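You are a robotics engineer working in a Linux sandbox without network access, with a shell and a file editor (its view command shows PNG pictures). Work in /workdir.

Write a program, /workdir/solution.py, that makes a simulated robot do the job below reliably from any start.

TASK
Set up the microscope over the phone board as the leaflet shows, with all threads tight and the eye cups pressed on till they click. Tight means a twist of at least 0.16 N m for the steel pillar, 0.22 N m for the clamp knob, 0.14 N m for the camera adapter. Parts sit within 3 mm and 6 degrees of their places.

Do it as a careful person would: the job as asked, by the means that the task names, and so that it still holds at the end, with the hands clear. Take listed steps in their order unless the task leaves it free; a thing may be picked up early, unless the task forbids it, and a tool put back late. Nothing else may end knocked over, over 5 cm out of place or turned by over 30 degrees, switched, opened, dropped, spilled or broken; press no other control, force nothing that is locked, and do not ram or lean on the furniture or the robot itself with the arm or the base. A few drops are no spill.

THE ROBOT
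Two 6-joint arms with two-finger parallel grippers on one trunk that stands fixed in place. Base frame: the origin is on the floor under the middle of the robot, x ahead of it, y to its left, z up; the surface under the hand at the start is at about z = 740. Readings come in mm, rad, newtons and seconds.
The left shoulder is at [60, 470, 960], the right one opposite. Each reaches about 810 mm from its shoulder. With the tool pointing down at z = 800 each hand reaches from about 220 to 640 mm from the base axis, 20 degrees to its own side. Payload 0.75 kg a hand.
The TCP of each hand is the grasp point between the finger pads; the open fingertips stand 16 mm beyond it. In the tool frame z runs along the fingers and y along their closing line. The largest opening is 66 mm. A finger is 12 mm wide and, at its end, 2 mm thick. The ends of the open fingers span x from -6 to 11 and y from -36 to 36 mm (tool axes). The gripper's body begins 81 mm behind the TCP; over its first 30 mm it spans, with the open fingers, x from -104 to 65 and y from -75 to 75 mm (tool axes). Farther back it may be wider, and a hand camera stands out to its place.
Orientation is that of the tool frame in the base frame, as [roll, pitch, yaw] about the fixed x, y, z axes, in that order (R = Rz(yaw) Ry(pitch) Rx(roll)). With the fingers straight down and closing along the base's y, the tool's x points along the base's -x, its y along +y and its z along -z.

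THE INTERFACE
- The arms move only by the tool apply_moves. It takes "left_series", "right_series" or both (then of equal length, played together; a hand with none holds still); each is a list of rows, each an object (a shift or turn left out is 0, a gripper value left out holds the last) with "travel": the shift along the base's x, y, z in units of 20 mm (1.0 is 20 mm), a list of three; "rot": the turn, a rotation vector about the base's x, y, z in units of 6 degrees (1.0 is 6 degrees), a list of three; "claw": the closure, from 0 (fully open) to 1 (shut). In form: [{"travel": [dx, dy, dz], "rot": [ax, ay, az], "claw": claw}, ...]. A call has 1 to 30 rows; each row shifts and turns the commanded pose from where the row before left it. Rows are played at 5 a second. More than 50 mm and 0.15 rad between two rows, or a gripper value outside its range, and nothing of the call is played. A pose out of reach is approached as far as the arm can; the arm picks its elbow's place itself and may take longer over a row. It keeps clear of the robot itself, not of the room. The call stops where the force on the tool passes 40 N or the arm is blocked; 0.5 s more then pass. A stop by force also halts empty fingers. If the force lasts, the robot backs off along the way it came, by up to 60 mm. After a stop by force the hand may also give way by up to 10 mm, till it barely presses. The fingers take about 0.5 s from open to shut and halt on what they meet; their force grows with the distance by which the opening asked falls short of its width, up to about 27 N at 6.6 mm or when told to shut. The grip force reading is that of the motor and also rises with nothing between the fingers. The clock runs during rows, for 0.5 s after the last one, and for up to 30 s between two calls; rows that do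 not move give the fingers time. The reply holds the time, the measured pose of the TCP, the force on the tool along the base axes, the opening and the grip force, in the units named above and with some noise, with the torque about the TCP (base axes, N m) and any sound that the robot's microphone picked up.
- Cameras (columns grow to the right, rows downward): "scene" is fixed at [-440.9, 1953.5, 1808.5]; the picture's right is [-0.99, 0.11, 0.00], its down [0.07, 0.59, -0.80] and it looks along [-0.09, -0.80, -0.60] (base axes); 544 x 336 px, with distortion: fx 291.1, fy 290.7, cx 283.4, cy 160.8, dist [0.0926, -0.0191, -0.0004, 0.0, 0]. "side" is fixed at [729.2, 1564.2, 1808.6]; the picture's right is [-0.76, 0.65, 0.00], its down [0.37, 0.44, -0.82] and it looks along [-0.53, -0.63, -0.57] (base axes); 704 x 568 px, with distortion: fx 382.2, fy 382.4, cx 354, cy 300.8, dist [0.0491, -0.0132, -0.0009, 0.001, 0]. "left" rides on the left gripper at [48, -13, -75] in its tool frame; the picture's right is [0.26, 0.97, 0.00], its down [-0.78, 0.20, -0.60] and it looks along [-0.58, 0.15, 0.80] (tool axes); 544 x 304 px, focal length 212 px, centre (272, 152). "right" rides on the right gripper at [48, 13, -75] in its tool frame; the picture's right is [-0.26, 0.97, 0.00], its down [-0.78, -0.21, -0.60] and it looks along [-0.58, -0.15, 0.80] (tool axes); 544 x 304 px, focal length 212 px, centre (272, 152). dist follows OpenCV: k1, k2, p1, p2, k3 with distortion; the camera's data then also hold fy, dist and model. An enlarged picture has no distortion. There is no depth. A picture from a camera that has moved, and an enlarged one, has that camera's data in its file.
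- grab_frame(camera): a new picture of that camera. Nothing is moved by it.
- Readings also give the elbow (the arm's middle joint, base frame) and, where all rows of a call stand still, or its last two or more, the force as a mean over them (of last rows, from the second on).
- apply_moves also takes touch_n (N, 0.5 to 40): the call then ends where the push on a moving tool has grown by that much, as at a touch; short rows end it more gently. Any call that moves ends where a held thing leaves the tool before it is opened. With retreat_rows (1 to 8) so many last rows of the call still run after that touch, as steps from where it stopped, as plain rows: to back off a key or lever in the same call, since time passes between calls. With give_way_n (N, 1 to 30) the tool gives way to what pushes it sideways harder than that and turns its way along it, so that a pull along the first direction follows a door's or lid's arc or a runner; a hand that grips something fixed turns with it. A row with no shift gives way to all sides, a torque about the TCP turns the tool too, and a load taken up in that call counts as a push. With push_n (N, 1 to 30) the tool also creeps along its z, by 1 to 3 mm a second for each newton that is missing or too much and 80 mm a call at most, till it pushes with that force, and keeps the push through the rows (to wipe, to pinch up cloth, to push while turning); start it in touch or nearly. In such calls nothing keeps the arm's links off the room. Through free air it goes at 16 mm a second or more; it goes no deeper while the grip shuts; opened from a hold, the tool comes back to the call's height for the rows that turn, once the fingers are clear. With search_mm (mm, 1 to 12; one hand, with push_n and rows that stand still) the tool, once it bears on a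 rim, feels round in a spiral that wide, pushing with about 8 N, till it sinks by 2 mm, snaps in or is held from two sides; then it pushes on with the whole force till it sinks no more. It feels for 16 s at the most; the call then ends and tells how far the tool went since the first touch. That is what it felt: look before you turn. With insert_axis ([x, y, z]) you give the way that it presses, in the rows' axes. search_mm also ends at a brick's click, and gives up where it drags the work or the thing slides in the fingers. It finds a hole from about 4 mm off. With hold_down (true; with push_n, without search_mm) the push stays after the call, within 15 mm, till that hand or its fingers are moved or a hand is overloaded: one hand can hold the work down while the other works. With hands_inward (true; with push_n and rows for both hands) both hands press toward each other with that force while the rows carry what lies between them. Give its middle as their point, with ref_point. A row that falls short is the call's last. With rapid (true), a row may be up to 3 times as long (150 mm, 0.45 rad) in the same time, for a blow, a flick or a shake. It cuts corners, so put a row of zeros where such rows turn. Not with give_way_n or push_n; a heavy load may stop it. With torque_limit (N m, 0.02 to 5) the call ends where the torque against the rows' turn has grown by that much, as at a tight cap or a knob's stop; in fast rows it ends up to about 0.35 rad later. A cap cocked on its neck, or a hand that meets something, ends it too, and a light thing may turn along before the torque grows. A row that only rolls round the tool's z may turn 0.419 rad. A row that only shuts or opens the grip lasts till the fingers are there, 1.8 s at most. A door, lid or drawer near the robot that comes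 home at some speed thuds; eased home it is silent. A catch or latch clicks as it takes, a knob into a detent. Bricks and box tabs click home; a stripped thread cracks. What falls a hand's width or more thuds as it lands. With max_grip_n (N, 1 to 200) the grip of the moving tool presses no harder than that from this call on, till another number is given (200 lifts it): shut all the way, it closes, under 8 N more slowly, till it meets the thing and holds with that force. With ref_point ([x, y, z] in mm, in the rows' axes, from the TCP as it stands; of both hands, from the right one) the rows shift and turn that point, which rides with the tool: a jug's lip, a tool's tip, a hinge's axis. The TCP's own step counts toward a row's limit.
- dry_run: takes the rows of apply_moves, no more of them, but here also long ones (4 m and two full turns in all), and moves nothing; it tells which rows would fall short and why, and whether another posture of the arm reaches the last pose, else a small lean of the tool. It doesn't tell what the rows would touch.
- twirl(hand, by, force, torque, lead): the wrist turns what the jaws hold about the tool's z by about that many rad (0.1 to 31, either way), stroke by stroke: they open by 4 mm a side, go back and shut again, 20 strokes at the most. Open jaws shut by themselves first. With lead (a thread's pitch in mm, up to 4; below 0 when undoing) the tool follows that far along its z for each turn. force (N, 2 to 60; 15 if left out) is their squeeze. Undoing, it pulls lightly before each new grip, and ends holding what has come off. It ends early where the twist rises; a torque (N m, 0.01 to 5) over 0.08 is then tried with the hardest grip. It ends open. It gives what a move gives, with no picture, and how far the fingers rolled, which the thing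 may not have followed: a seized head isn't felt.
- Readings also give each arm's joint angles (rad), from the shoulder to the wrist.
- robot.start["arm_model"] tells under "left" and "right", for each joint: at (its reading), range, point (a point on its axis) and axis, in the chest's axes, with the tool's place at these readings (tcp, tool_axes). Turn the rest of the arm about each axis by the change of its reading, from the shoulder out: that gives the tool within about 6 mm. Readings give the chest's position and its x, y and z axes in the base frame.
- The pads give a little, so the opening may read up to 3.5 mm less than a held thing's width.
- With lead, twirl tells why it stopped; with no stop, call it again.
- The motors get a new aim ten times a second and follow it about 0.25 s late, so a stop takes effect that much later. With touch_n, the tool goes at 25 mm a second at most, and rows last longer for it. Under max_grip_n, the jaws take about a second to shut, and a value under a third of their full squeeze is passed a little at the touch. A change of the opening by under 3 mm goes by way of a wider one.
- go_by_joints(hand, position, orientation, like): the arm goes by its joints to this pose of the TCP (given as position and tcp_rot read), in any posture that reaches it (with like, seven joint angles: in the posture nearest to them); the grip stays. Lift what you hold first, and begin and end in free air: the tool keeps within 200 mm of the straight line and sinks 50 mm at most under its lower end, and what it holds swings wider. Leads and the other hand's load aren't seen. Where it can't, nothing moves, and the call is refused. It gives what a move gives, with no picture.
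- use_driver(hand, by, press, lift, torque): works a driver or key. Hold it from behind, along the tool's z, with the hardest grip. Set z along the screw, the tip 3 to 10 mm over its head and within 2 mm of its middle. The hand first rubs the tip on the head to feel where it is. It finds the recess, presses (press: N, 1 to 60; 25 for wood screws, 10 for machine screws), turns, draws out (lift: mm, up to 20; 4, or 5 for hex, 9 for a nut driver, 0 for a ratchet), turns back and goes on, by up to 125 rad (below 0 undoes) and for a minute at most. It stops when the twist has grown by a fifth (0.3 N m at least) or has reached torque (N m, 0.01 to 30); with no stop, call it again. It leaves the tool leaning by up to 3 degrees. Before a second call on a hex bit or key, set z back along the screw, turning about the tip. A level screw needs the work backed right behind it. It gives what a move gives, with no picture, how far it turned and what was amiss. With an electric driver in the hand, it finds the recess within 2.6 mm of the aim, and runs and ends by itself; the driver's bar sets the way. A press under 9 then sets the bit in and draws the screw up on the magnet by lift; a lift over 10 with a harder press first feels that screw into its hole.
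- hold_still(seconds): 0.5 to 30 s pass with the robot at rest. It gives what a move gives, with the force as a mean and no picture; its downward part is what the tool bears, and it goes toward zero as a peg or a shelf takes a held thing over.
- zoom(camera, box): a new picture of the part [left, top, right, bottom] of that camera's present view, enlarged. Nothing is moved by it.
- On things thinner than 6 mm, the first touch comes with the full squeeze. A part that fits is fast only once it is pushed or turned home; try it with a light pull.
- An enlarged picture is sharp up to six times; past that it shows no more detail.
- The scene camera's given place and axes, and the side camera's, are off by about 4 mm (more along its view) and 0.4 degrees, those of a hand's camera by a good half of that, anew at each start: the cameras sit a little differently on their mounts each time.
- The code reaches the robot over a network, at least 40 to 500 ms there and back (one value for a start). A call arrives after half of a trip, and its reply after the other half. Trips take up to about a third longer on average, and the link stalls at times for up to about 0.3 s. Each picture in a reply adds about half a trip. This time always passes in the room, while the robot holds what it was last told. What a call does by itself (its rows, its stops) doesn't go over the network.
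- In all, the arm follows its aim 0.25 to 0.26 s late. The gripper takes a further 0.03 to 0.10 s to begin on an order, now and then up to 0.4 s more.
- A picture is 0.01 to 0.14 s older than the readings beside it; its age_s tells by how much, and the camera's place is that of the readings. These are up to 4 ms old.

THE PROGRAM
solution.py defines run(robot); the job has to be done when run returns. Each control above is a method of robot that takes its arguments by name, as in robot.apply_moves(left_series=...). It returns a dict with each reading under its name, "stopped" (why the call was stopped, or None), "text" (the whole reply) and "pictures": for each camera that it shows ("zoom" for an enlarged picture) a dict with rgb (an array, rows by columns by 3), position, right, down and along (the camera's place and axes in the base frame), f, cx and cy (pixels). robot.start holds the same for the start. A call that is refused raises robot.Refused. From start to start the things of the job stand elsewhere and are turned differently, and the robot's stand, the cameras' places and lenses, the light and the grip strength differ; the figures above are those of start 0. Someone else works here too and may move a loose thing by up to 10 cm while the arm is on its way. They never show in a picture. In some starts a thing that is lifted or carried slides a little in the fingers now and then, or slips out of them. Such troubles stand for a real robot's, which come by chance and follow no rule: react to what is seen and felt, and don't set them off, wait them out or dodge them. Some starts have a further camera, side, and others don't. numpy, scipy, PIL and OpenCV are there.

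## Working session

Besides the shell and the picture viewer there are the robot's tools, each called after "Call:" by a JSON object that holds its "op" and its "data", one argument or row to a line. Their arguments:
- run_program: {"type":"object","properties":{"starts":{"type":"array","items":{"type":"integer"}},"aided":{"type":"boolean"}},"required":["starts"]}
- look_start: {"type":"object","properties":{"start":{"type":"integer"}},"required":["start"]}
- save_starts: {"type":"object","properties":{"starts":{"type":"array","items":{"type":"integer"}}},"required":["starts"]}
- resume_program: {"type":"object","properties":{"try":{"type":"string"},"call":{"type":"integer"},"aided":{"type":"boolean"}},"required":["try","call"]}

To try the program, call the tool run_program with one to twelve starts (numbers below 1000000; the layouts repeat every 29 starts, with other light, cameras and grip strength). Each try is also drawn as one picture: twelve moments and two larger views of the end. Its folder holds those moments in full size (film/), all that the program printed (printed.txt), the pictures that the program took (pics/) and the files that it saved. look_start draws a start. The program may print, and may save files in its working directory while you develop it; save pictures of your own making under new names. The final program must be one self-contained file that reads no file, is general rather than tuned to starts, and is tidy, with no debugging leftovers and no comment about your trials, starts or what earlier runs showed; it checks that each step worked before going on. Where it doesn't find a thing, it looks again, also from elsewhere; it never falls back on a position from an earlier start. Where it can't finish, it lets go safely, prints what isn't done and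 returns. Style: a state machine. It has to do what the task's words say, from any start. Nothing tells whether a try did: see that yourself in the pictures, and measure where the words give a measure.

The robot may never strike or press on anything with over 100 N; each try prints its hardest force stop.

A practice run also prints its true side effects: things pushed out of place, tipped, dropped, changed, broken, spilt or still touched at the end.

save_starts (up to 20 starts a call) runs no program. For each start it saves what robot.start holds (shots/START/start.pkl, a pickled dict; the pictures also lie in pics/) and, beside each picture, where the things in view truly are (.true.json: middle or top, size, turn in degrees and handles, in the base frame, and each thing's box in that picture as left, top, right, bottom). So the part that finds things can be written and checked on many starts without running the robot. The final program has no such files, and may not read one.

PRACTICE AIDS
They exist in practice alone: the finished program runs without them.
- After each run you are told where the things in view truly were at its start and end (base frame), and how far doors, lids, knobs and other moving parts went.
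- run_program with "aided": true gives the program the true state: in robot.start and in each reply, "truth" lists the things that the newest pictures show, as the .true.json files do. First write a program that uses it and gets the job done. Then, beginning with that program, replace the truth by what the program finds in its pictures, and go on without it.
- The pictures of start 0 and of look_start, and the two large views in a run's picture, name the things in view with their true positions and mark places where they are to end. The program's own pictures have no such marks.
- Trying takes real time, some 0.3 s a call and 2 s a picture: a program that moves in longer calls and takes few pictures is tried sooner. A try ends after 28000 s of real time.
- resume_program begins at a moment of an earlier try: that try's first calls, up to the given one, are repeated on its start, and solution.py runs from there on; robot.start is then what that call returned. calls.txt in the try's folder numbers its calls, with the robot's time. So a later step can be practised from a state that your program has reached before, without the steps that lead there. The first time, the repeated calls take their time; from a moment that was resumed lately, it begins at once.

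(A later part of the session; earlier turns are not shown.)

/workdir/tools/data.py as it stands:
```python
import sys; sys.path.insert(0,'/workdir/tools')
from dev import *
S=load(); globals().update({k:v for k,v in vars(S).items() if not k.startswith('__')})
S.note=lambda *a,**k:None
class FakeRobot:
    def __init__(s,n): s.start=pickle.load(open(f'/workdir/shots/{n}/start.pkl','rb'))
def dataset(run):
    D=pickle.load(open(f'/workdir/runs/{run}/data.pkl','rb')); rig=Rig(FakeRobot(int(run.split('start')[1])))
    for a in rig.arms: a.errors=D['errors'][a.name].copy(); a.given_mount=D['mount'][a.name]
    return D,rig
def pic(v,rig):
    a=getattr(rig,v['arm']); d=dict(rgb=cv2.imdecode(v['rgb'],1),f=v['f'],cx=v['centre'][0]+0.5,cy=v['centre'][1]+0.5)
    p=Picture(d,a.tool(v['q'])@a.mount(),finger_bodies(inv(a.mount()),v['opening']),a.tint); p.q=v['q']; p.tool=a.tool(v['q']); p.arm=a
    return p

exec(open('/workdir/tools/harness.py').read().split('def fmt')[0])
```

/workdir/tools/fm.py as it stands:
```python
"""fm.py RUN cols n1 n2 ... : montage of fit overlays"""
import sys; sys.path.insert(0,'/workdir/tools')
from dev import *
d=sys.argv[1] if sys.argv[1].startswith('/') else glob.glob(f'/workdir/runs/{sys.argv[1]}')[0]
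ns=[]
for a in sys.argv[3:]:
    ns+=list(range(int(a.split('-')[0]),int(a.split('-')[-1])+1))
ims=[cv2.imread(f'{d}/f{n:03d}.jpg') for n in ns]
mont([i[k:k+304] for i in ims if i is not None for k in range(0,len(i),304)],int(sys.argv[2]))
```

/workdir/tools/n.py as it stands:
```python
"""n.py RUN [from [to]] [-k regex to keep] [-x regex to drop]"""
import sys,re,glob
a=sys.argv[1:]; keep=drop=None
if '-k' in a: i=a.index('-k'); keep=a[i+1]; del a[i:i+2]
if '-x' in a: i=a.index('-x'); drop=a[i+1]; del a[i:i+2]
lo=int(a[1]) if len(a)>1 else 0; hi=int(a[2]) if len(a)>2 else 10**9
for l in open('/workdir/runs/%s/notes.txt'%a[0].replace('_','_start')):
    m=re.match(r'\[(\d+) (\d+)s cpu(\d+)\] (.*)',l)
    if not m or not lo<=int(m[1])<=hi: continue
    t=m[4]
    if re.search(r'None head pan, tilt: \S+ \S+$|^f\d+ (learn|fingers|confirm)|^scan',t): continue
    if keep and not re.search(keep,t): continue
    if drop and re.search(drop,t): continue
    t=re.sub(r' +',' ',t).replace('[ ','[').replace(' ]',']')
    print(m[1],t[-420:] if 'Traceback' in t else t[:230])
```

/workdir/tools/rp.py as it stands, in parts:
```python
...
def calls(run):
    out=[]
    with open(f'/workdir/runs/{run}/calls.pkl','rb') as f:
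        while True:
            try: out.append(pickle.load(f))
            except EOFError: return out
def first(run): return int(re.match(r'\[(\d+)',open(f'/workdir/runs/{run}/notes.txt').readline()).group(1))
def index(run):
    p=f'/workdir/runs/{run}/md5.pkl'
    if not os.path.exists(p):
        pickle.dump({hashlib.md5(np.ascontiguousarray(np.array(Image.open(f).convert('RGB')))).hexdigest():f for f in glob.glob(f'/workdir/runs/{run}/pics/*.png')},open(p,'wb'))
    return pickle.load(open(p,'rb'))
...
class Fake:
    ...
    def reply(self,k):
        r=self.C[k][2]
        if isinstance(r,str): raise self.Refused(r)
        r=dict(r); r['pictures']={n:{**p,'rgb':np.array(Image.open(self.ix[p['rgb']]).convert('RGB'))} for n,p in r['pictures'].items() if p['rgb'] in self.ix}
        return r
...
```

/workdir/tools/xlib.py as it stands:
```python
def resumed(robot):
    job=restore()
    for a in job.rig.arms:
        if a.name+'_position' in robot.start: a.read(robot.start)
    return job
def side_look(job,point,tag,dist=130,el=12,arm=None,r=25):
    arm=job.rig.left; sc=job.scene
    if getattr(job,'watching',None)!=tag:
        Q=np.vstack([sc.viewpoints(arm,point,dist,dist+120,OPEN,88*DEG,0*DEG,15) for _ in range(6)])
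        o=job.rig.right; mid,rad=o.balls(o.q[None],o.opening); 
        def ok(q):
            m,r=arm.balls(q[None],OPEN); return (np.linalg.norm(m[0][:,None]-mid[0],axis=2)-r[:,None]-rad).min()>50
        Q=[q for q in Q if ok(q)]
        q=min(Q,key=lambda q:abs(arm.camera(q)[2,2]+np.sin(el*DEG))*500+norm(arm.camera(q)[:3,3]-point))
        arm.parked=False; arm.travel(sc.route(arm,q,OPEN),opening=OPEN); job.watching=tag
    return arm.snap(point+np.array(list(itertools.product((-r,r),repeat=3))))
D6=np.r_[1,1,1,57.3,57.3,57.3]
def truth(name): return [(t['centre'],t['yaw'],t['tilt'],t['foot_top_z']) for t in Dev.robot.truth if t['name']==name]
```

```bash
cd /workdir && python3 tools/n.py 031_9 -x 'STATE|close'
```

```text
443 try 0 [0. 0.] [0.51 -0.8 13.24]
444  feed 0.00 [-0.33 -0.25 7.05] [0.09 0.38 0.04] [2.5 0.7 4.8] 38.00
445  feed 0.00 [-0.34 -0.16 7.07] [0.05 0.26 -0.22] [8.1 3.8 1.9] 38.00
446  feed 3.50 [-0.42 -0.08 6.98] [0.05 0.03 -0.05] [2.9 2.1 5.4] 38.00
446 sweep -140.00 5.00
447  piece 28 at -28 twist 0.12 rise 0.00 [0.51 0.04 0.19] 38.00
448  piece 56 at -56 twist 0.09 rise 0.00 [1.05 -0.15 0.16] 38.00
449  piece 84 at -84 twist 0.09 rise 0.00 [0.59 -0.61 0.57] 38.00
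450  piece 112 at -112 twist 0.10 rise 0.00 [0.31 -1.06 0.72] 38.00
451  piece 140 at -140 twist 0.17 rise 0.00 [0.2 -1.37 0.51] 38.00
454 f001 stand clamp knob 0.79 0.85 of 78 arm [-1.25 -0.16 0.85 -0.18 0.22 0.02] play [-0.02 0.04 0.44 0.01 -0.01 -0.]
454 height 6.32 6.76 [([543.0, -118.0, 941.0], -137.0, 0, [930.0, 952.0])]
459  piece 169 at -24 twist 0.16 rise 0.00 [0.45 -0.11 -0.31] 38.00
460  piece 198 at -53 twist 0.15 rise 0.00 [-0.02 0.26 -0.21] 38.00
461  piece 227 at -82 twist 0.10 rise 0.00 [-0.48 0.3 0.11] 38.00
462  piece 256 at -111 twist 0.13 rise 0.02 [-0.46 0.5 0.04] 38.00
463  piece 285 at -140 twist 0.22 rise 0.12 [-0.34 0.48 0.09] 38.00
466 f002 stand clamp knob 0.78 0.84 of 78 arm [-0.66 0.14 0.78 -0.15 0.14 0.03] play [-0.01 -0. 0.58 0. -0.02 -0.]
466 height 5.71 6.30 [([543.0, -118.0, 940.0], 79.0, 0, [929.0, 951.0])]
470  piece 314 at -25 twist 0.15 rise 0.04 [-0.15 -0.08 -0.39] 38.40
471  piece 343 at -53 twist 0.07 rise -0.03 [-0.01 0.24 -0.49] 38.40
472  piece 372 at -82 twist 0.10 rise 0.00 [-0.97 0.2 -0.05] 38.40
473  piece 400 at -111 twist 0.12 rise 0.01 [-1.01 0.4 0.17] 38.40
474  piece 429 at -140 twist 0.18 rise 0.06 [-0.83 0.61 0.09] 38.40
477 f003 stand clamp knob 0.80 0.84 of 77 arm [-0.17 -0.35 1.08 -0.14 0.13 0.03] play [-0.03 -0.05 0.72 0.01 -0.02 -0.]
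477 height 5.11 5.83 [([543.0, -118.0, 940.0], -66.0, 0, [929.0, 951.0])]
481  piece 458 at -24 twist 0.12 rise -0.01 [0.12 -0.1 -0.19] 38.60
482  piece 487 at -53 twist 0.08 rise -0.02 [0.37 0.01 -0.2] 38.60
483  piece 516 at -82 twist 0.08 rise -0.01 [-0.54 0.1 -0.07] 38.60
484  piece 545 at -111 twist 0.11 rise 0.00 [-0.29 0.21 -0.06] 38.60
485  piece 574 at -140 twist 0.21 rise 0.06 [-0.49 0.58 0.02] 38.60
488 f004 stand clamp knob 0.81 0.85 of 78 arm [-0.19 0. 0.89 -0.12 0.19 0.06] play [-0.02 -0.04 0.75 0.01 -0.01 -0.]
488 height 4.51 5.26 [([543.0, -118.0, 939.0], 151.0, 0, [928.0, 950.0])]
492  piece 603 at -24 twist 0.16 rise 0.03 [0.1 -0.04 -0.4] 38.10
493  piece 632 at -53 twist 0.07 rise -0.03 [-0.06 0.02 -0.21] 38.10
494  piece 661 at -82 twist 0.14 rise 0.05 [-0.99 0.08 -0.12] 38.10
495  piece 690 at -111 twist 0.15 rise 0.05 [-1.23 0.48 -0.07] 38.10
496  piece 719 at -140 twist 0.21 rise 0.05 [-0.96 0.64 0.09] 38.00
499 f005 stand clamp knob 0.82 0.85 of 77 arm [-0.61 0.14 1.06 -0.12 0.19 0.06] play [-0.07 -0.07 0.88 0.01 -0.01 -0.]
499 height 3.90 4.79 [([543.0, -118.0, 939.0], 6.0, 0, [928.0, 950.0])]
507  piece 748 at -24 twist 0.14 rise -0.00 [0.23 -0.04 -0.29] 37.90
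508  piece 777 at -53 twist 0.12 rise 0.02 [0.12 0.42 -0.22] 37.90
509  piece 806 at -82 twist 0.10 rise 0.01 [-0.99 0.4 0.03] 37.90
510  piece 835 at -111 twist 0.14 rise 0.04 [-0.71 0.99 0.04] 37.90
511  piece 864 at -140 twist 0.18 rise 0.01 [-0.99 0.87 -0.1] 37.90
514 f006 stand clamp knob 0.75 0.84 of 77 arm [0. -0.03 0.91 -0.15 0.17 0.07] play [0.01 -0.01 0.92 0.01 -0.01 -0.]
514 height 3.30 4.22 [([543.0, -118.0, 938.0], -138.0, 0, [927.0, 949.0])]
518  piece 893 at -24 twist 0.12 rise -0.02 [0.68 0.28 -0.48] 38.10
519  piece 922 at -53 twist 0.12 rise 0.02 [0.6 0.42 -0.38] 38.10
520  piece 951 at -82 twist 0.07 rise -0.03 [0.39 0.12 -0.06] 38.10
521  piece 980 at -111 twist 0.07 rise -0.05 [-0.01 0.12 0.11] 38.10
522  piece 1009 at -140 twist 0.17 rise 0.00 [-0.06 -0.09 -0.35] 38.10
525 f007 stand clamp knob 0.78 0.85 of 78 arm [-0.44 -0.13 0.92 -0.18 0.2 0.05] play [-0.01 -0.03 0.99 0.01 -0.01 -0.]
525 height 2.70 3.69 [([543.0, -118.0, 938.0], 78.0, 0, [927.0, 949.0])]
529  piece 1038 at -24 twist 0.16 rise 0.04 [0.45 -0.24 0.] 38.30
530  piece 1067 at -53 twist 0.09 rise -0.03 [-0.19 -0.09 -0.3] 38.30
531  piece 1096 at -82 twist 0.11 rise 0.02 [-0.86 0.11 -0.01] 38.40
532  piece 1125 at -111 twist 0.12 rise 0.02 [-1.2 0.31 0.07] 38.40
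533  piece 1154 at -140 twist 0.18 rise 0.01 [-1.06 0.57 0.33] 38.30
536 f008 stand clamp knob 0.79 0.86 of 78 arm [-0.17 -0.34 0.84 -0.13 0.2 0.05] play [-0. -0.05 1.1 0.01 -0.01 -0.]
536 height 2.09 3.19 [([543.0, -118.0, 937.0], -66.0, 0, [926.0, 948.0])]
540  piece 1183 at -24 twist 0.11 rise -0.03 [0.41 -0.18 -0.2] 38.10
541  piece 1212 at -53 twist 0.12 rise 0.02 [-0. -0.02 -0.11] 38.10
542  piece 1241 at -82 twist 0.08 rise -0.02 [-0.59 0.13 0.22] 38.10
543  piece 1269 at -111 twist 0.13 rise 0.01 [-0.76 0.39 -0.08] 38.10
544  piece 1298 at -140 twist 0.16 rise -0.01 [-0.74 0.73 0.11] 38.10
547 f009 stand clamp knob 0.78 0.86 of 76 arm [-0.42 -0.22 1.12 -0.17 0.16 0.05] play [-0.1 -0.07 1.3 0.01 -0.01 -0.]
547 height 1.49 2.79 [([543.0, -118.0, 937.0], 150.0, 0, [926.0, 948.0])]
551  piece 1327 at -24 twist 0.14 rise 0.02 [-0.21 0.07 -0.29] 38.20
552  piece 1357 at -53 twist 0.11 rise -0.00 [-0.33 0.2 -0.22] 38.20
553  piece 1386 at -82 twist 0.05 rise -0.04 [-0.9 0.74 -0.18] 38.20
554  piece 1415 at -111 twist 0.14 rise 0.04 [-1.24 0.68 -0.35] 38.20
555  piece 1444 at -140 twist 0.17 rise 0.00 [-1.36 1.12 0.03] 38.20
558 f010 stand clamp knob 0.77 0.85 of 76 arm [0.13 0.07 0.87 -0.14 0.21 0.05] play [-0.03 -0.04 1.28 0.01 -0. -0.]
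558 height 0.88 2.16 [([543.0, -118.0, 936.0], 5.0, 0, [925.0, 947.0])]
562  piece 1473 at -24 twist 0.11 rise -0.01 [0.28 -0.19 -0.18] 38.10
563  piece 1502 at -53 twist 0.11 rise -0.00 [0.06 0.26 -0.19] 38.10
564  piece 1531 at -82 twist 0.10 rise 0.00 [-0.55 0.38 -0.05] 38.40
565  piece 1560 at -111 twist 0.15 rise 0.03 [-0.42 0.25 -0.13] 38.40
566  piece 1588 at -140 twist 0.16 rise -0.00 [-0.75 0.45 -0.15] 38.00
569 f011 stand clamp knob 0.76 0.85 of 75 arm [-0.03 0.19 1.02 -0.19 0.21 0.06] play [0.03 0.01 1.34 0.01 -0.01 -0.]
569 height 0.28 1.62 [([543.0, -118.0, 936.0], -139.0, 0, [925.0, 947.0])]
574  piece 1617 at -24 twist 0.16 rise 0.04 [0.32 0.03 -0.08] 37.90
575  piece 1646 at -53 twist 0.11 rise 0.00 [0.26 0.04 -0.29] 37.90
576  piece 1675 at -82 twist 0.09 rise -0.00 [-0.62 0.14 0.13] 37.90
577  piece 1704 at -111 twist 0.13 rise 0.00 [-0.9 0.29 -0.03] 37.90
578  piece 1733 at -140 twist 0.20 rise 0.03 [-0.62 0.52 0.14] 37.90
581 f012 stand clamp knob 0.74 0.84 of 74 arm [-0.1 -0.12 0.8 -0.14 0.2 0.04] play [-0.01 -0.04 1.14 0.01 -0.01 -0.]
581 height 0 1.14 [([543.0, -118.0, 935.0], 77.0, 0, [924.0, 946.0])]
589  piece 1762 at -24 twist 0.08 rise -0.04 [0.23 0.06 -0.37] 38.20
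590  piece 1791 at -53 twist 0.12 rise 0.01 [0.56 -0.1 -0.4] 38.20
591  piece 1820 at -82 twist 0.10 rise -0.00 [-0.06 0.1 0.1] 38.20
592  piece 1849 at -111 twist 0.12 rise -0.01 [-0.45 0.31 -0.04] 38.20
593  piece 1878 at -140 twist 0.13 rise -0.03 [-0.21 0.42 0.25] 38.20
596 f013 stand clamp knob 0.75 0.84 of 73 arm [0.01 -0.11 1.07 -0.15 0.24 0.04] play [0.02 -0.04 0.62 0.01 -0.01 -0.]
596 height 0 0.62 [([543.0, -118.0, 935.0], -68.0, 0, [924.0, 946.0])]
604  piece 1907 at -25 twist 0.12 rise -0.00 [0.25 -0.23 -0.35] 38.40
605  piece 1936 at -53 twist 0.13 rise 0.03 [0.2 0.17 -0.35] 38.40
606  piece 1964 at -82 twist 0.12 rise 0.02 [-0.34 -0.03 0.03] 38.40
607  piece 1993 at -111 twist 0.13 rise -0.02 [-0.47 0.15 -0.11] 38.40
608  piece 2022 at -140 twist 0.20 rise 0.04 [-0.37 0.01 0.09] 38.40
611 f014 stand clamp knob 0.77 0.85 of 73 arm [-0.25 0.09 0.82 -0.18 0.23 0.04] play [0.04 0.01 0.14 0.01 -0.01 0.]
611 height 0 0.14 [([543.0, -119.0, 934.0], 148.0, 0, [923.0, 945.0])]
619  piece 2051 at -24 twist 0.13 rise 0.01 [0.57 -0.13 0.02] 38.30
620  piece 2080 at -53 twist 0.07 rise -0.03 [0.62 -0.09 -0.09] 38.30
621  piece 2109 at -82 twist 0.12 rise 0.02 [0.26 0.12 0.33] 38.30
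622  piece 2138 at -111 twist 0.18 rise 0.05 [0.28 -0.1 0.09] 38.30
623  piece 2167 at -140 twist 0.27 rise 0.11 [0.16 -0.06 0.07] 38.30
626 f015 stand clamp knob 0.76 0.85 of 74 arm [-0.66 -0.36 0.63 -0.01 0.12 -0.08] play [0.08 0.19 -0.04 -0.01 -0.01 0.]
626 height 0 -0.04 [([543.0, -119.0, 934.0], 3.0, 0, [923.0, 945.0])]
634  piece 2196 at -25 twist 0.26 rise 0.14 [0.21 -0.21 -0.27] 38.20
635  piece 2206 at -35 twist 0.37 rise 0.26 [-0.28 -0.24 -0.38] 38.20
636  piece 2216 at -46 twist 0.37 rise 0.25 [-0.05 -0.06 -0.48] 38.20
637  piece 2227 at -56 twist 0.41 rise 0.31 [0.11 0.26 -0.18] 38.20
640 f016 stand clamp knob 0.82 0.82 of 58 arm [0.08 0.01 0.35 0.02 0.15 -0.35] play [-0.25 0.27 -0.03 0.15 -0.2 -0.]
640 TRUTH [([543.0, -119.0, 934.0], -57.0, 0, [923.0, 945.0])] [([491.0, -116.0, 898.0], -94.0, 0, [878.0, 918.0])] [([438.0, -308.0, 804.0], -5.0, 0, [740.0, 868.0])]
642 f017 find stand 0.88 [-0.27 0.64 1.03 -0.88 0.1 -1.22]
642 plan microscope head right tilt 22 hold 22 total 0.16 pick 0.02 put 0.03 stop 0 [451.01 -116.68 852.3]
644 f018 table microscope head 0.77 [2.94 0.08 0.42 0.12 -0.13 -0.24]
653 lifted lag [-0.3 -7.56 -5.22 2.87 1.43 1.27] [0.7 -0.7 -7.8]
654 f019 hand microscope head 0.73 [-0. 0.06 0.52 0.1 0.16 0.29] open 25.30
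654 sights [1.2 0. 4.22 21.21 0. 2.23 46.32]
656 f020 hand microscope head 0.73 [0.72 0.19 -0.06 0.14 -0.43 0.25] open 25.30
656 f021 stand focus arm 0.62 0.63 of 51 arm [0.51 0.33 -0.33 0.06 0.01 -0.04] play [0.02 -0.01 0.01 0.04 0.04 -1.38]
660 try 0 [0. 0.] [-3.42 -1.33 44.87]
661  feed 0.00 [0.57 2.04 44.11] [0.43 -0.35 0.15] [5.4 5.3 2.4] 25.30
662  feed 3.50 [0.56 1.92 43.91] [0.43 -0.35 0.27] [0.5 0.7 4.1] 25.30
663  feed 7.00 [0.18 0.51 43.71] [0.22 -0.22 0.3] [-1.1 -1. 6.7] 25.30
666 f022 hand microscope head 0.75 [-3.13 -3.23 0.6 -1.62 1.75 1.05] open 25.30
666 f023 stand focus arm 0.00 0.00 of 1 arm [-0. 0. -0. 0. 0. 0.] play [-0. 0. -0. -0. -0. -0.]
669 try 1 [-0.55 0.51] [0.47 0.76 47.1]
670  feed 0.00 [0.7 -0.31 37.51] [0.02 -0.08 -0.09] [0.4 0.7 -3.] 25.30
671  feed 0.00 [-0.33 -0.67 17.43] [-0.13 0.13 -0.1] [0.1 0.7 -2.7] 25.30
672  feed 0.00 [-0.38 -0.31 0.39] [0.02 -0.11 0.03] [1.1 1.5 2.] 25.30
673  feed 0.00 [-0.05 -0.12 0.39] [0.01 -0.07 0.03] [-2.2 -0.9 0.7] 25.30
674  feed 3.50 [0.35 0.21 -0.04] [-0. -0.25 0.22] [-0.1 0.3 7.] 25.30
677 f024 stand microscope head 0.76 0.76 of 165 arm [0.72 2.07 0.89 0.31 -0.07 0.3] play [-0.12 -0.25 0.94 0.32 -0.67 0.17]
677 TRUTH [([441.0, -114.0, 914.0], -93.0, 0, [850.0, 979.0])] [([491.0, -116.0, 898.0], -93.0, 0, [877.0, 918.0])] [([441.0, -114.0, 914.0], -93.0, 0, [850.0, 979.0])]
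677 plan camera adapter right tilt 25 hold 4 total 1.59 pick 0.69 put 0.76 stop 0 [464.29 -114.37 962.3]
679 f025 table camera adapter 0.89 [-0.76 0.49 0.41 0.04 0.03 -0.]
686 lifted lag [-0.11 -2.19 -3.15 -1.39 5.77 10.94] [2.6 0.7 -3.2]
687 f026 hand camera adapter 0.89 [-0.22 -0.2 1.13 -0.07 -0.17 0.] open 27.90
687 sights [133.42 97.25 0. 125.29 72.76 0. 140.38]
689 f027 hand camera adapter 0.87 [-0.08 -0.06 -0. -0.15 0.04 0.] open 27.90
689 f028 stand microscope head 0.85 0.85 of 196 arm [-1.08 -0.66 -0.64 -0.08 -0.01 -0.04] play [-0.49 -0.28 0.01 0.22 0.07 -0.35]
690 try 0 [0. 0.] [-0.07 0.97 8.95]
691  feed 0.00 [-0.31 -0.05 4.24] [-0.35 0.23 -0.4] [9.1 4.5 4.4] 27.90
692  feed 0.00 [-0.39 0.07 4.24] [-0.5 0.12 -0.29] [1.7 2.5 3.4] 27.90
693  feed 3.50 [-0.47 0.12 4.13] [-0.6 -0.06 -0.23] [6.2 3.1 10.2] 27.90
693 sweep -170.00 20.00
694  piece 28 at -29 twist 0.09 rise 0.00 [0.09 0.08 -0.08] 27.90
695  piece 57 at -57 twist 0.08 rise 0.00 [0.15 0.44 0.07] 27.90
696  piece 85 at -85 twist 0.05 rise 0.00 [0.02 -0.55 -0.09] 27.90
697  piece 113 at -113 twist 0.08 rise 0.00 [-0.24 -1.08 0.24] 27.90
698  piece 141 at -142 twist 0.08 rise 0.00 [-0.27 -1.65 0.06] 27.90
699  piece 170 at -170 twist 0.05 rise 0.00 [-0.2 -1.78 0.32] 27.90
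703 f029 stand camera adapter 0.89 0.86 of 118 arm [-1.62 1.4 -0.44 -0.03 -0.04 0.28] play [-0.11 0.12 -2.28 0. 0.01 -0.]
703 height 5.59 3.31 [([464.0, -117.0, 981.0], -89.0, 0, [964.0, 998.0])]
711  piece 201 at -12 twist 0.13 rise 0.00 [0.15 0.16 -0.23] 28.70
712  piece 233 at -44 twist 0.06 rise 0.00 [0.19 0.32 -0.24] 28.70
713  piece 264 at -75 twist 0.05 rise -0.03 [0.25 0.86 -0.76] 28.60
714  piece 296 at -107 twist 0.09 rise 0.01 [-1.09 -0.13 -0.43] 28.30
715  piece 328 at -138 twist 0.10 rise 0.04 [-1.04 -0.05 -0.25] 28.20
716  piece 359 at -170 twist 0.10 rise 0.04 [-0.67 -0.61 -0.28] 28.20
720 f030 stand camera adapter 0.89 0.86 of 118 arm [-1.29 0.83 -0.43 -0.12 -0.08 0.68] play [-0.2 0.1 -2.12 -0. 0. -0.]
720 height 4.80 2.68 [([464.0, -118.0, 981.0], 88.0, 0, [964.0, 998.0])]
728  piece 391 at -12 twist 0.10 rise 0.03 [1.39 1.04 -1.08] 28.80
729  piece 422 at -43 twist 0.09 rise 0.02 [1.63 1.04 -1.37] 28.80
730  piece 454 at -75 twist 0.08 rise 0.01 [1.51 0.86 -1.69] 28.70
731  piece 486 at -107 twist 0.06 rise -0.02 [1.29 -0.19 -1.52] 28.70
732  piece 517 at -138 twist 0.09 rise 0.00 [1.24 -1.09 -1.5] 28.70
733  piece 549 at -170 twist 0.09 rise 0.01 [1.07 -2.21 -1.49] 28.90
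737 f031 stand camera adapter 0.87 0.81 of 122 arm [-2.75 2.26 -0.38 0.02 -0.22 1.05] play [-0.34 0.06 -2.09 0. 0. -0.]
737 height 4.01 1.93 [([464.0, -122.0, 980.0], -98.0, 0, [963.0, 997.0])]
745  piece 581 at -12 twist 0.08 rise -0.01 [1.14 0.88 -1.07] 29.30
746  piece 612 at -44 twist 0.08 rise -0.01 [1.44 0.91 -1.09] 29.40
747  piece 644 at -75 twist 0.04 rise -0.02 [1.56 0.69 -1.31] 29.40
748  piece 675 at -107 twist 0.07 rise 0.00 [1.18 -0.52 -1.04] 29.40
749  piece 707 at -138 twist 0.12 rise 0.04 [1.32 -1.51 -1.04] 29.40
750  piece 739 at -170 twist 0.08 rise -0.01 [1.1 -2.24 -1.12] 29.20
754 f032 stand camera adapter 0.88 0.74 of 122 arm [-3.28 1.82 -0.93 0.1 -0.02 0.36] play [-0.13 0.05 -1.06 -0.01 0.01 -0.]
754 height 3.22 2.16 [([464.0, -124.0, 980.0], 73.0, 0, [963.0, 997.0])]
762  piece 770 at -12 twist 0.08 rise -0.00 [1.27 0.89 -1.46] 28.20
763  piece 802 at -44 twist 0.11 rise 0.03 [1.44 0.63 -1.49] 28.20
764  piece 833 at -75 twist 0.07 rise 0.01 [1.62 0.33 -1.4] 28.50
765  piece 865 at -107 twist 0.05 rise -0.03 [0.48 -1.02 -1.01] 28.10
766  piece 897 at -138 twist 0.09 rise 0.00 [0.95 -1.47 -1.43] 28.10
767  piece 928 at -170 twist 0.09 rise -0.00 [1.01 -2.16 -1.38] 28.10
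771 f033 stand camera adapter 0.91 0.74 of 123 arm [-3.53 1.77 -0.59 0.09 -0.11 0.52] play [-0.13 0.01 -1.03 -0.01 0.02 -0.]
771 height 2.43 1.40 [([465.0, -127.0, 979.0], -122.0, 0, [962.0, 996.0])]
779  piece 960 at -12 twist 0.06 rise -0.03 [0.56 1.02 -0.87] 27.70
780  piece 991 at -43 twist 0.07 rise -0.01 [1.03 1.23 -0.91] 27.70
781  piece 1023 at -75 twist 0.04 rise -0.03 [1.36 0.79 -1.04] 27.70
782  piece 1055 at -107 twist 0.11 rise 0.05 [0.82 -0.53 -0.56] 27.70
783  piece 1086 at -138 twist 0.26 rise 0.18 [1.05 -3.19 -0.76] 27.70
784  piece 1097 at -149 twist 0.38 rise 0.28 [0.71 -2.58 -0.71] 27.70
785  piece 1108 at -159 twist 0.53 rise 0.44 [-0.9 -0.36 -0.75] 28.70
788 f034 stand camera adapter 0.82 0.64 of 99 arm [-0.35 -1.34 -0.56 0.04 -0.12 -0.95] play [-0.29 -1.03 1.11 0.15 -0.11 0.]
788 TRUTH [([464.0, -128.0, 979.0], 74.0, 0, [962.0, 996.0])] [([491.0, -123.0, 898.0], -86.0, 0, [877.0, 918.0])] [([440.0, -124.0, 914.0], -99.0, 0, [850.0, 979.0])]
790 f035 find stand 0.88 [2.05 10.16 0.02 0.12 -0.19 -1.03]
790 plan blue camera right tilt 25 hold 4 total 0.52 pick 0.10 put 0.29 stop 0 [464.34 -116.24 977.3]
792 f036 table blue camera 0.93 [1.43 0.68 0.72 -0.19 0.02 -0.]
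802 lifted lag [0.13 2.71 -6.99 0.65 3.43 5.02] [1.3 0.9 -3.5]
803 f037 hand blue camera 0.92 [0.12 -0.07 0.44 0.03 -0.19 -0.] open 36.30
803 sights [46.98 10.82 56.11 57.61 0. 53.46 53.54]
805 f038 hand blue camera 0.83 [-0.31 -0.02 -0.18 -0.02 0.35 0.] open 36.30
805 f039 stand microscope head 0.15 0.17 of 10 arm [-0.38 0.48 -0.22 0.08 0.21 0.] play [0.98 -0.04 0.05 -0.01 0.26 0.05]
808 try 0 [0. 0.] [-1.93 -1.1 19.99]
809  feed 0.00 [0.29 -0.09 19.57] [0.19 -0.49 -0.06] [2. 1.7 4.] 36.30
810  feed 3.50 [0.33 0.05 19.36] [0.29 -0.67 -0.01] [2.1 1.8 11.5] 36.30
811  feed 7.00 [-0.01 0.02 19.25] [0.26 -0.46 0.13] [1.2 0.6 12.] 36.30
814 f040 hand blue camera 0.82 [-0.04 0.04 -0. 0.07 -0.01 -0.] open 36.30
814 f041 stand microscope head 0.14 0.20 of 7 arm [-0.47 0.6 0.07 0.05 0.14 -0.18] play [0.44 0.34 0.06 -0.08 0.13 -0.01]
816 try 1 [-0.55 0.51] [0.63 -0.64 24.38]
817  feed 0.00 [-0.31 -0.44 19.48] [0.15 -0.67 0.01] [3.1 3.5 5.2] 36.30
818  feed 3.50 [-0.31 -0.44 19.28] [0.15 -0.67 0.01] [1.9 0.8 9.6] 36.30
819  feed 7.00 [0.05 0.04 19.17] [0.21 -0.47 0.] [1.8 1.5 14.5] 36.30
823 try 2 [0.09 -1.06] [-1.31 -0.68 19.79]
824  feed 0.00 [0.22 -0.26 19.77] [-0. -0.43 0.33] [2.4 1.6 6.3] 36.30
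825  feed 3.50 [0.23 -0.22 19.57] [0.05 -0.43 0.18] [1.8 1.6 10.4] 36.30
826  feed 7.00 [-0.09 0. 19.47] [0.04 -0.3 0.18] [1.1 0.6 11.3] 36.30
829 f042 hand blue camera 0.84 [0. -0.05 -0. -0.08 0.08 0.] open 36.30
829 f043 stand microscope head 0.05 0.22 of 8 arm [-1.24 0.11 -0.08 0.09 0.27 0.21] play [0.64 -0.89 0.05 0.28 0.19 -0.33]
832 try 3 [0.79 1.03] [-1.49 -0.14 19.68]
833  feed 0.00 [-0.93 -0.13 19.57] [-0.03 -0.3 0.23] [0.1 0.5 2.] 36.30
834  feed 3.50 [-1.15 -0.12 19.37] [-0.03 -0.3 0.23] [0.6 1.1 9.] 36.30
835  feed 7.00 [-0.38 0.04 19.26] [0.08 -0.32 0.4] [1. -0.6 12.2] 36.30
839 try 4 [-1.48 -0.26] [-1.59 0.17 21.49]
840  feed 0.00 [-0.05 0.14 19.38] [-0.03 -0.19 0.] [2.4 2.9 6.2] 36.30
841  feed 3.50 [-0.01 0.1 19.27] [0.02 -0.3 0.15] [0.4 2.6 11.2] 36.30
842  feed 7.00 [-0.05 0.18 19.17] [0.06 -0.38 0.18] [2.1 1.6 13.5] 36.30
845 f044 hand blue camera 0.83 [0.03 0.01 0.02 0.01 -0.04 -0.] open 36.30
845 f045 stand microscope head 0.21 0.26 of 7 arm [-1.49 -0.36 -0.6 0.23 0.19 0.44] play [-0.05 -2.6 -0.07 0.65 -0. -0.75]
848 try 5 [1.42 -0.9] [-0.33 0.52 22.98]
849  feed 0.00 [0.53 0.29 19.57] [0.08 -0.62 0.29] [2.6 3.1 5.9] 36.30
850  feed 3.50 [0.19 -0.03 19.48] [0.08 -0.52 -0.06] [-0.5 -0.3 6.] 36.30
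851  feed 7.00 [-0.15 -0.01 19.28] [0.06 -0.36 0.06] [0.3 1.6 10.3] 36.30
855 try 6 [-0.48 1.77] [-2.18 -0.43 19.62]
856  feed 0.00 [-0.91 -0.02 19.49] [0.08 -0.35 0.06] [1.1 3.1 8.2] 36.30
857  feed 3.50 [-0.69 0.21 19.29] [0.08 -0.35 0.06] [1.3 1.7 10.9] 36.30
858  feed 7.00 [-0.49 0. 19.21] [-0.05 -0.25 0.01] [-0.4 0.3 10.3] 36.30
861 f046 hand blue camera 0.84 [-0.03 -0.01 0.03 0. -0.03 -0.] open 36.30
861 f047 stand microscope head 0.09 0.16 of 14 arm [-0.68 0.68 -0.44 0.1 0.19 -0.02] play [0.56 0.09 0.02 -0.06 0.11 0.13]
863 try 7 [-0.91 -1.76] [-0.53 0.66 23.12]
864  feed 0.00 [-0.28 0.03 19.52] [-0.07 -0.14 0.09] [2.1 1.7 6.5] 36.30
865  feed 3.50 [-0.33 0.16 19.41] [0.04 -0.2 0.14] [-0.7 1.3 8.] 36.30
866  feed 7.00 [-0.22 -0.02 19.31] [-0.03 -0.19 0.24] [-0.3 -0.1 11.4] 36.30
870 try 8 [1.99 0.73] [-1.34 -1.99 19.72]
871  feed 0.00 [-0.77 -1.45 19.51] [0.09 -0.37 0.05] [2.4 3.1 7.7] 36.30
872  feed 3.50 [-0.86 -1.49 19.42] [-0.02 -0.37 0.] [0.3 -1.7 7.5] 36.30
873  feed 7.00 [-0.34 -0.59 19.22] [-0.01 -0.26 0.] [1.5 2. 15.] 36.30
876 f048 hand blue camera 0.82 [0.01 -0.01 0. -0.04 0.01 0.] open 36.30
876 f049 stand microscope head 0.04 0.22 of 8 arm [-0.59 -0.04 -0.19 0.1 0.17 0.15] play [0.47 -0.84 0.01 0.22 0.1 -0.28]
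879 try 9 [-2.08 0.86] [-0.19 -0.46 21.01]
880  feed 0.00 [0.42 -0.6 19.62] [0.15 -0.37 -0.07] [1.4 2.1 5.1] 36.30
881  feed 3.50 [0.2 -0.6 19.52] [0.15 -0.37 -0.06] [-0.6 -2.1 7.2] 36.30
882  feed 7.00 [0.13 -0.15 19.42] [0.1 -0.27 -0.18] [0.9 -1.1 11.5] 36.30
886 try 10 [1.01 -2.15] [-1.65 0.05 19.81]
887  feed 0.00 [-0.07 0.16 19.4] [0.05 -0.24 0.11] [0.9 2.1 5.5] 36.30
888  feed 3.50 [-0.16 0.21 19.2] [0.05 -0.24 0.17] [-1.3 -0.6 11.2] 36.30
889  feed 7.00 [-0.06 0.08 19.2] [0.03 -0.17 0.17] [-1. -0.1 12.] 36.30
892 f050 hand blue camera 0.85 [0.01 0.01 -0.02 0.04 -0. -0.] open 36.30
892 f051 stand microscope head 0.04 0.22 of 6 arm [-0.43 0.69 -0.1 0.15 0.15 0.15] play [0.68 -0.67 0.03 0.16 0.14 -0.21]
893 try 11 [0.74 2.37] [0.28 -0.73 19.41]
894  feed 0.00 [0.94 -0.52 19.31] [0.08 -0.38 -0.12] [2.2 2. 5.1] 36.30
895  feed 3.50 [0.67 -0.64 19.21] [0.03 -0.38 -0.15] [1.3 1.3 7.] 36.30
896  feed 7.00 [0.36 -0.26 19.01] [0.07 -0.27 -0.24] [2. 2.1 12.9] 36.30
900 try 12 [-2.25 -1.3] [-0.65 -0.62 19.71]
901  feed 0.00 [0.75 -0.25 19.49] [0.08 -0.42 0.18] [1.2 1.8 4.7] 36.30
902  feed 3.50 [0.66 -0.37 19.3] [-0.02 -0.47 0.24] [-0.7 -1.6 6.8] 36.30
903  feed 7.00 [0.22 0.01 19.19] [0.09 -0.22 0.18] [-0.5 0.1 11.5] 36.30
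906 f052 hand blue camera 0.83 [0.01 0.04 0.04 0.03 -0.08 -0.] open 36.30
906 f053 stand microscope head 0.07 0.23 of 8 arm [-0.57 0.12 0.05 0.09 0.19 0.18] play [0.54 -1. 0.05 0.2 0.13 -0.4]
909 try 13 [2.64 -0.58] [-0.58 0.18 20.53]
910  feed 0.00 [0.04 -0.34 19.53] [0.01 -0.22 -0.01] [2.3 3. 6.4] 36.30
911  feed 3.50 [-0.01 -0.37 19.44] [-0.09 -0.27 0.06] [0.8 0.6 9.1] 36.30
912  feed 7.00 [-0.14 -0.19 19.34] [-0.07 -0.19 0.06] [-0.3 -1.8 11.] 36.30
913 ^^^^^^^^^^^ File "solution.py", line 2485, in main job.advance() ~~~~~~~~~~~^^ File "solution.py", line 2184, in advance self.state = getattr(self, self.state)() ~~~~~~~~~~~~~~~~~~~~~~~~~^^ File "solution.py", line 2346, in put self.hands.insert(leg) ~~~~~~~~~~~~~~~~~^^^^^ File "solution.py", line 1996, in insert raise Trouble(f"the {leg.thing.name} does not go in") <run_path>.Trouble: the blue camera does not go in 
```

```bash
cd /workdir
cat > tools/tr.py <<'EOF'
"""tr.py RUN from to name,name: truth over time"""
from rp import calls,first
import sys
run=sys.argv[1].replace('_','_start'); k0=first(run); last=None
for k,(n,kw,r) in enumerate(calls(run)):
    if int(sys.argv[2])<=k+k0<=int(sys.argv[3]) and isinstance(r,dict) and r.get('truth') and r['pictures']:
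        s=' | '.join('%s %s y%s t%s'%(t['name'][-7:],[int(v) for v in t['centre']],t.get('yaw'),t.get('tilt')) for nm in sys.argv[4].split(',') for t in r['truth'] if nm in t['name'])
        if s!=last: print(k+k0,s)
        last=s
EOF
tools/py tools/tr.py 031_9 440 920 'focus,head,base,steel'; python3 tools/fm.py 031_start9 3 21 24 28 31 34 35 39
```

```text
456 cus arm [490, -117, 897] y-91.0 t1 | pe head [438, -308, 804] y-5.0 t0 | pe base [468, -117, 757] y-91.0 t0 |  pillar [543, -118, 845] y-62.0 t0
479 cus arm [490, -117, 897] y-90.0 t1 | pe head [438, -308, 804] y-5.0 t0 | pe base [468, -117, 757] y-91.0 t0 |  pillar [543, -118, 845] y-62.0 t0
490 cus arm [490, -118, 897] y-90.0 t1 | pe head [438, -308, 804] y-5.0 t0 | pe base [468, -117, 757] y-91.0 t0 |  pillar [543, -118, 845] y-62.0 t0
527 cus arm [491, -118, 897] y-90.0 t1 | pe head [438, -308, 804] y-5.0 t0 | pe base [468, -117, 757] y-91.0 t0 |  pillar [543, -118, 845] y-63.0 t0
583 cus arm [491, -119, 897] y-90.0 t1 | pe head [438, -308, 804] y-5.0 t0 | pe base [468, -117, 757] y-91.0 t0 |  pillar [543, -118, 845] y-63.0 t0
613 cus arm [491, -119, 897] y-90.0 t1 | pe head [438, -308, 804] y-5.0 t0 | pe base [468, -117, 757] y-91.0 t0 |  pillar [543, -119, 845] y-63.0 t0
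628 cus arm [491, -118, 898] y-91.0 t0 | pe head [438, -308, 804] y-5.0 t0 | pe base [468, -117, 757] y-91.0 t0 |  pillar [543, -119, 845] y-63.0 t0
642 cus arm [491, -116, 898] y-94.0 t0 | pe head [438, -308, 804] y-5.0 t0 | pe base [468, -117, 757] y-91.0 t0 |  pillar [543, -119, 845] y-63.0 t0
646 cus arm [491, -116, 898] y-94.0 t0 | pe head [438, -308, 804] y-5.0 t0 |  pillar [543, -119, 845] y-63.0 t0
656 cus arm [491, -116, 898] y-94.0 t0 | pe head [437, -309, 825] y-5.0 t1 |  pillar [543, -119, 845] y-63.0 t0
658 cus arm [491, -116, 898] y-94.0 t0 | pe head [390, -55, 984] y-92.0 t1 | pe base [468, -117, 757] y-91.0 t0 |  pillar [543, -119, 845] y-63.0 t0
668 cus arm [491, -116, 898] y-93.0 t0 | pe head [438, -118, 965] y-92.0 t3 | pe base [468, -117, 757] y-91.0 t0 |  pillar [543, -119, 845] y-63.0 t0
679 cus arm [491, -116, 898] y-93.0 t0 | pe head [441, -114, 914] y-93.0 t0 | pe base [468, -117, 757] y-91.0 t0 |  pillar [543, -119, 845] y-63.0 t0
681 cus arm [491, -116, 898] y-93.0 t0 | pe head [441, -114, 914] y-93.0 t0 |  pillar [543, -119, 845] y-63.0 t0
691 cus arm [491, -116, 898] y-93.0 t0 | pe head [441, -114, 914] y-93.0 t0 | pe base [468, -117, 757] y-91.0 t0 |  pillar [543, -119, 845] y-63.0 t0
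705 cus arm [491, -118, 898] y-92.0 t0 | pe head [441, -116, 914] y-92.0 t0 | pe base [468, -117, 757] y-91.0 t0 |  pillar [543, -119, 845] y-63.0 t0
722 cus arm [491, -118, 898] y-91.0 t0 | pe head [441, -118, 914] y-91.0 t0 | pe base [468, -117, 757] y-91.0 t0 |  pillar [543, -119, 845] y-63.0 t0
739 cus arm [491, -120, 898] y-89.0 t0 | pe head [441, -122, 914] y-89.0 t0 | pe base [468, -117, 757] y-91.0 t0 |  pillar [543, -119, 845] y-62.0 t0
756 cus arm [491, -122, 898] y-87.0 t0 | pe head [441, -125, 914] y-88.0 t0 | pe base [468, -117, 757] y-91.0 t0 |  pillar [543, -119, 845] y-62.0 t0
773 cus arm [491, -124, 898] y-85.0 t0 | pe head [441, -128, 914] y-86.0 t0 | pe base [468, -117, 757] y-91.0 t0 |  pillar [543, -119, 845] y-62.0 t0
790 cus arm [491, -123, 898] y-86.0 t0 | pe head [440, -124, 914] y-99.0 t0 |  pillar [543, -119, 845] y-63.0 t0
792 cus arm [491, -123, 898] y-86.0 t0 | pe head [440, -124, 914] y-99.0 t0 | pe base [468, -117, 757] y-91.0 t0 |  pillar [543, -119, 845] y-63.0 t0
831 cus arm [491, -123, 898] y-86.0 t0 | pe head [440, -123, 914] y-99.0 t0 | pe base [468, -117, 757] y-91.0 t0 |  pillar [543, -119, 845] y-63.0 t0
894 cus arm [491, -122, 898] y-86.0 t0 | pe head [441, -123, 914] y-99.0 t0 | pe base [468, -117, 757] y-91.0 t0 |  pillar [543, -119, 845] y-63.0 t0
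908 cus arm [491, -122, 898] y-86.0 t0 | pe head [440, -123, 914] y-99.0 t0 | pe base [468, -117, 757] y-91.0 t0 |  pillar [543, -119, 845] y-63.0 t0
```

View /tmp/m.png

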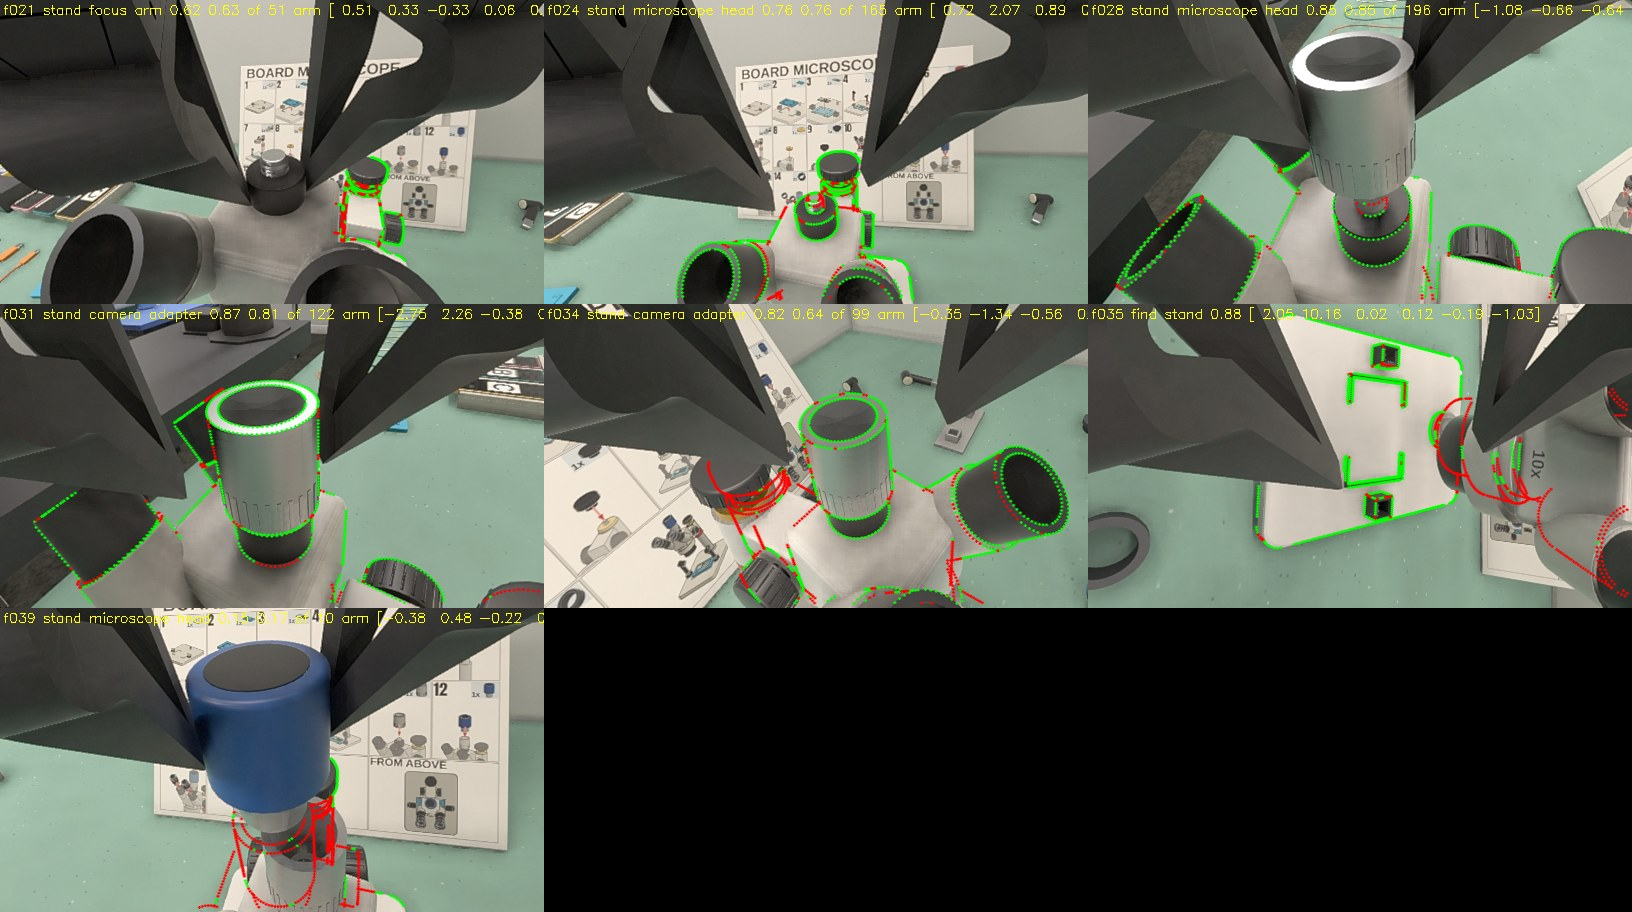

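```bash
cd /workdir && cat tools/joints.py | head -60
```

```text
import sys; sys.path.insert(0,'/workdir/tools')
from data import *
def calls(run):
    out=[]
    with open(f'/workdir/runs/{run}/calls.pkl','rb') as f:
        while True:
            try: out.append(pickle.load(f))
            except EOFError: return out
def series(run,name):
    sh=np.array([60,470*(1 if name=='left' else -1),960.]); cmd=None; out=[]; q=None
    for k,(tool,kw,r) in enumerate(calls(run)):
        if not isinstance(r,dict) or name+'_position' not in r: continue
        T=pose(Rotation.from_euler('xyz',r[name+'_tcp_rot']).as_matrix(),np.array(r[name+'_position'])-sh); q1=joint_solution(T)
        if tool=='go_by_joints' and kw['hand']==name: cmd=pose(Rotation.from_euler('xyz',kw['orientation']).as_matrix(),np.array(kw['position'])-sh)
        elif tool=='apply_moves' and name+'_series' in kw and cmd is not None:
            aims=[joint_solution(cmd)]
            for row in kw[name+'_series']:
                cmd=pose(rotation(np.array(row['rot'])*6*DEG)@cmd[:3,:3],cmd[:3,3]+20*np.array(row['travel'])); aims.append(joint_solution(cmd))
            if r['stopped']: cmd=None
            else: out.append(dict(k=k,q0=q,q=q1,aims=np.array(aims),open=r[name+'_grip_width'],grip=r[name+'_grip_force'],t=r['time_s']))
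        q=q1
    return out
if __name__=='__main__':
  for run in sys.argv[1:]:
    for name in ('right','left'):
        S_=[s for s in series(run,name) if s['grip']<10 and s['q'][2]>0.6 and s['q'][4]>0.4]
        print(run,name,len(S_))
        for j in range(6):
            e=np.array([(s['q']-s['aims'][-1]-sag(s['q']))[j] for s in S_])*1000; d=np.array([(s['q']-s['q0'])[j] for s in S_])*1000
            n=np.array([len(s['aims'])-1 for s in S_])
            t=''
            for lab,m in (('big',abs(d)>40),('mid',(abs(d)>8)&(abs(d)<=40)),('small',(abs(d)>2)&(abs(d)<=8))):
                for sg in (1,-1):
                    mm=m&(d*sg>0); t+=' %s%+d %5.1f±%3.1f(%2d)'%(lab,sg,e[mm].mean(),e[mm].std(),mm.sum()) if mm.sum()>1 else ' '*21
            print('  j%d'%(j+1),t)
```

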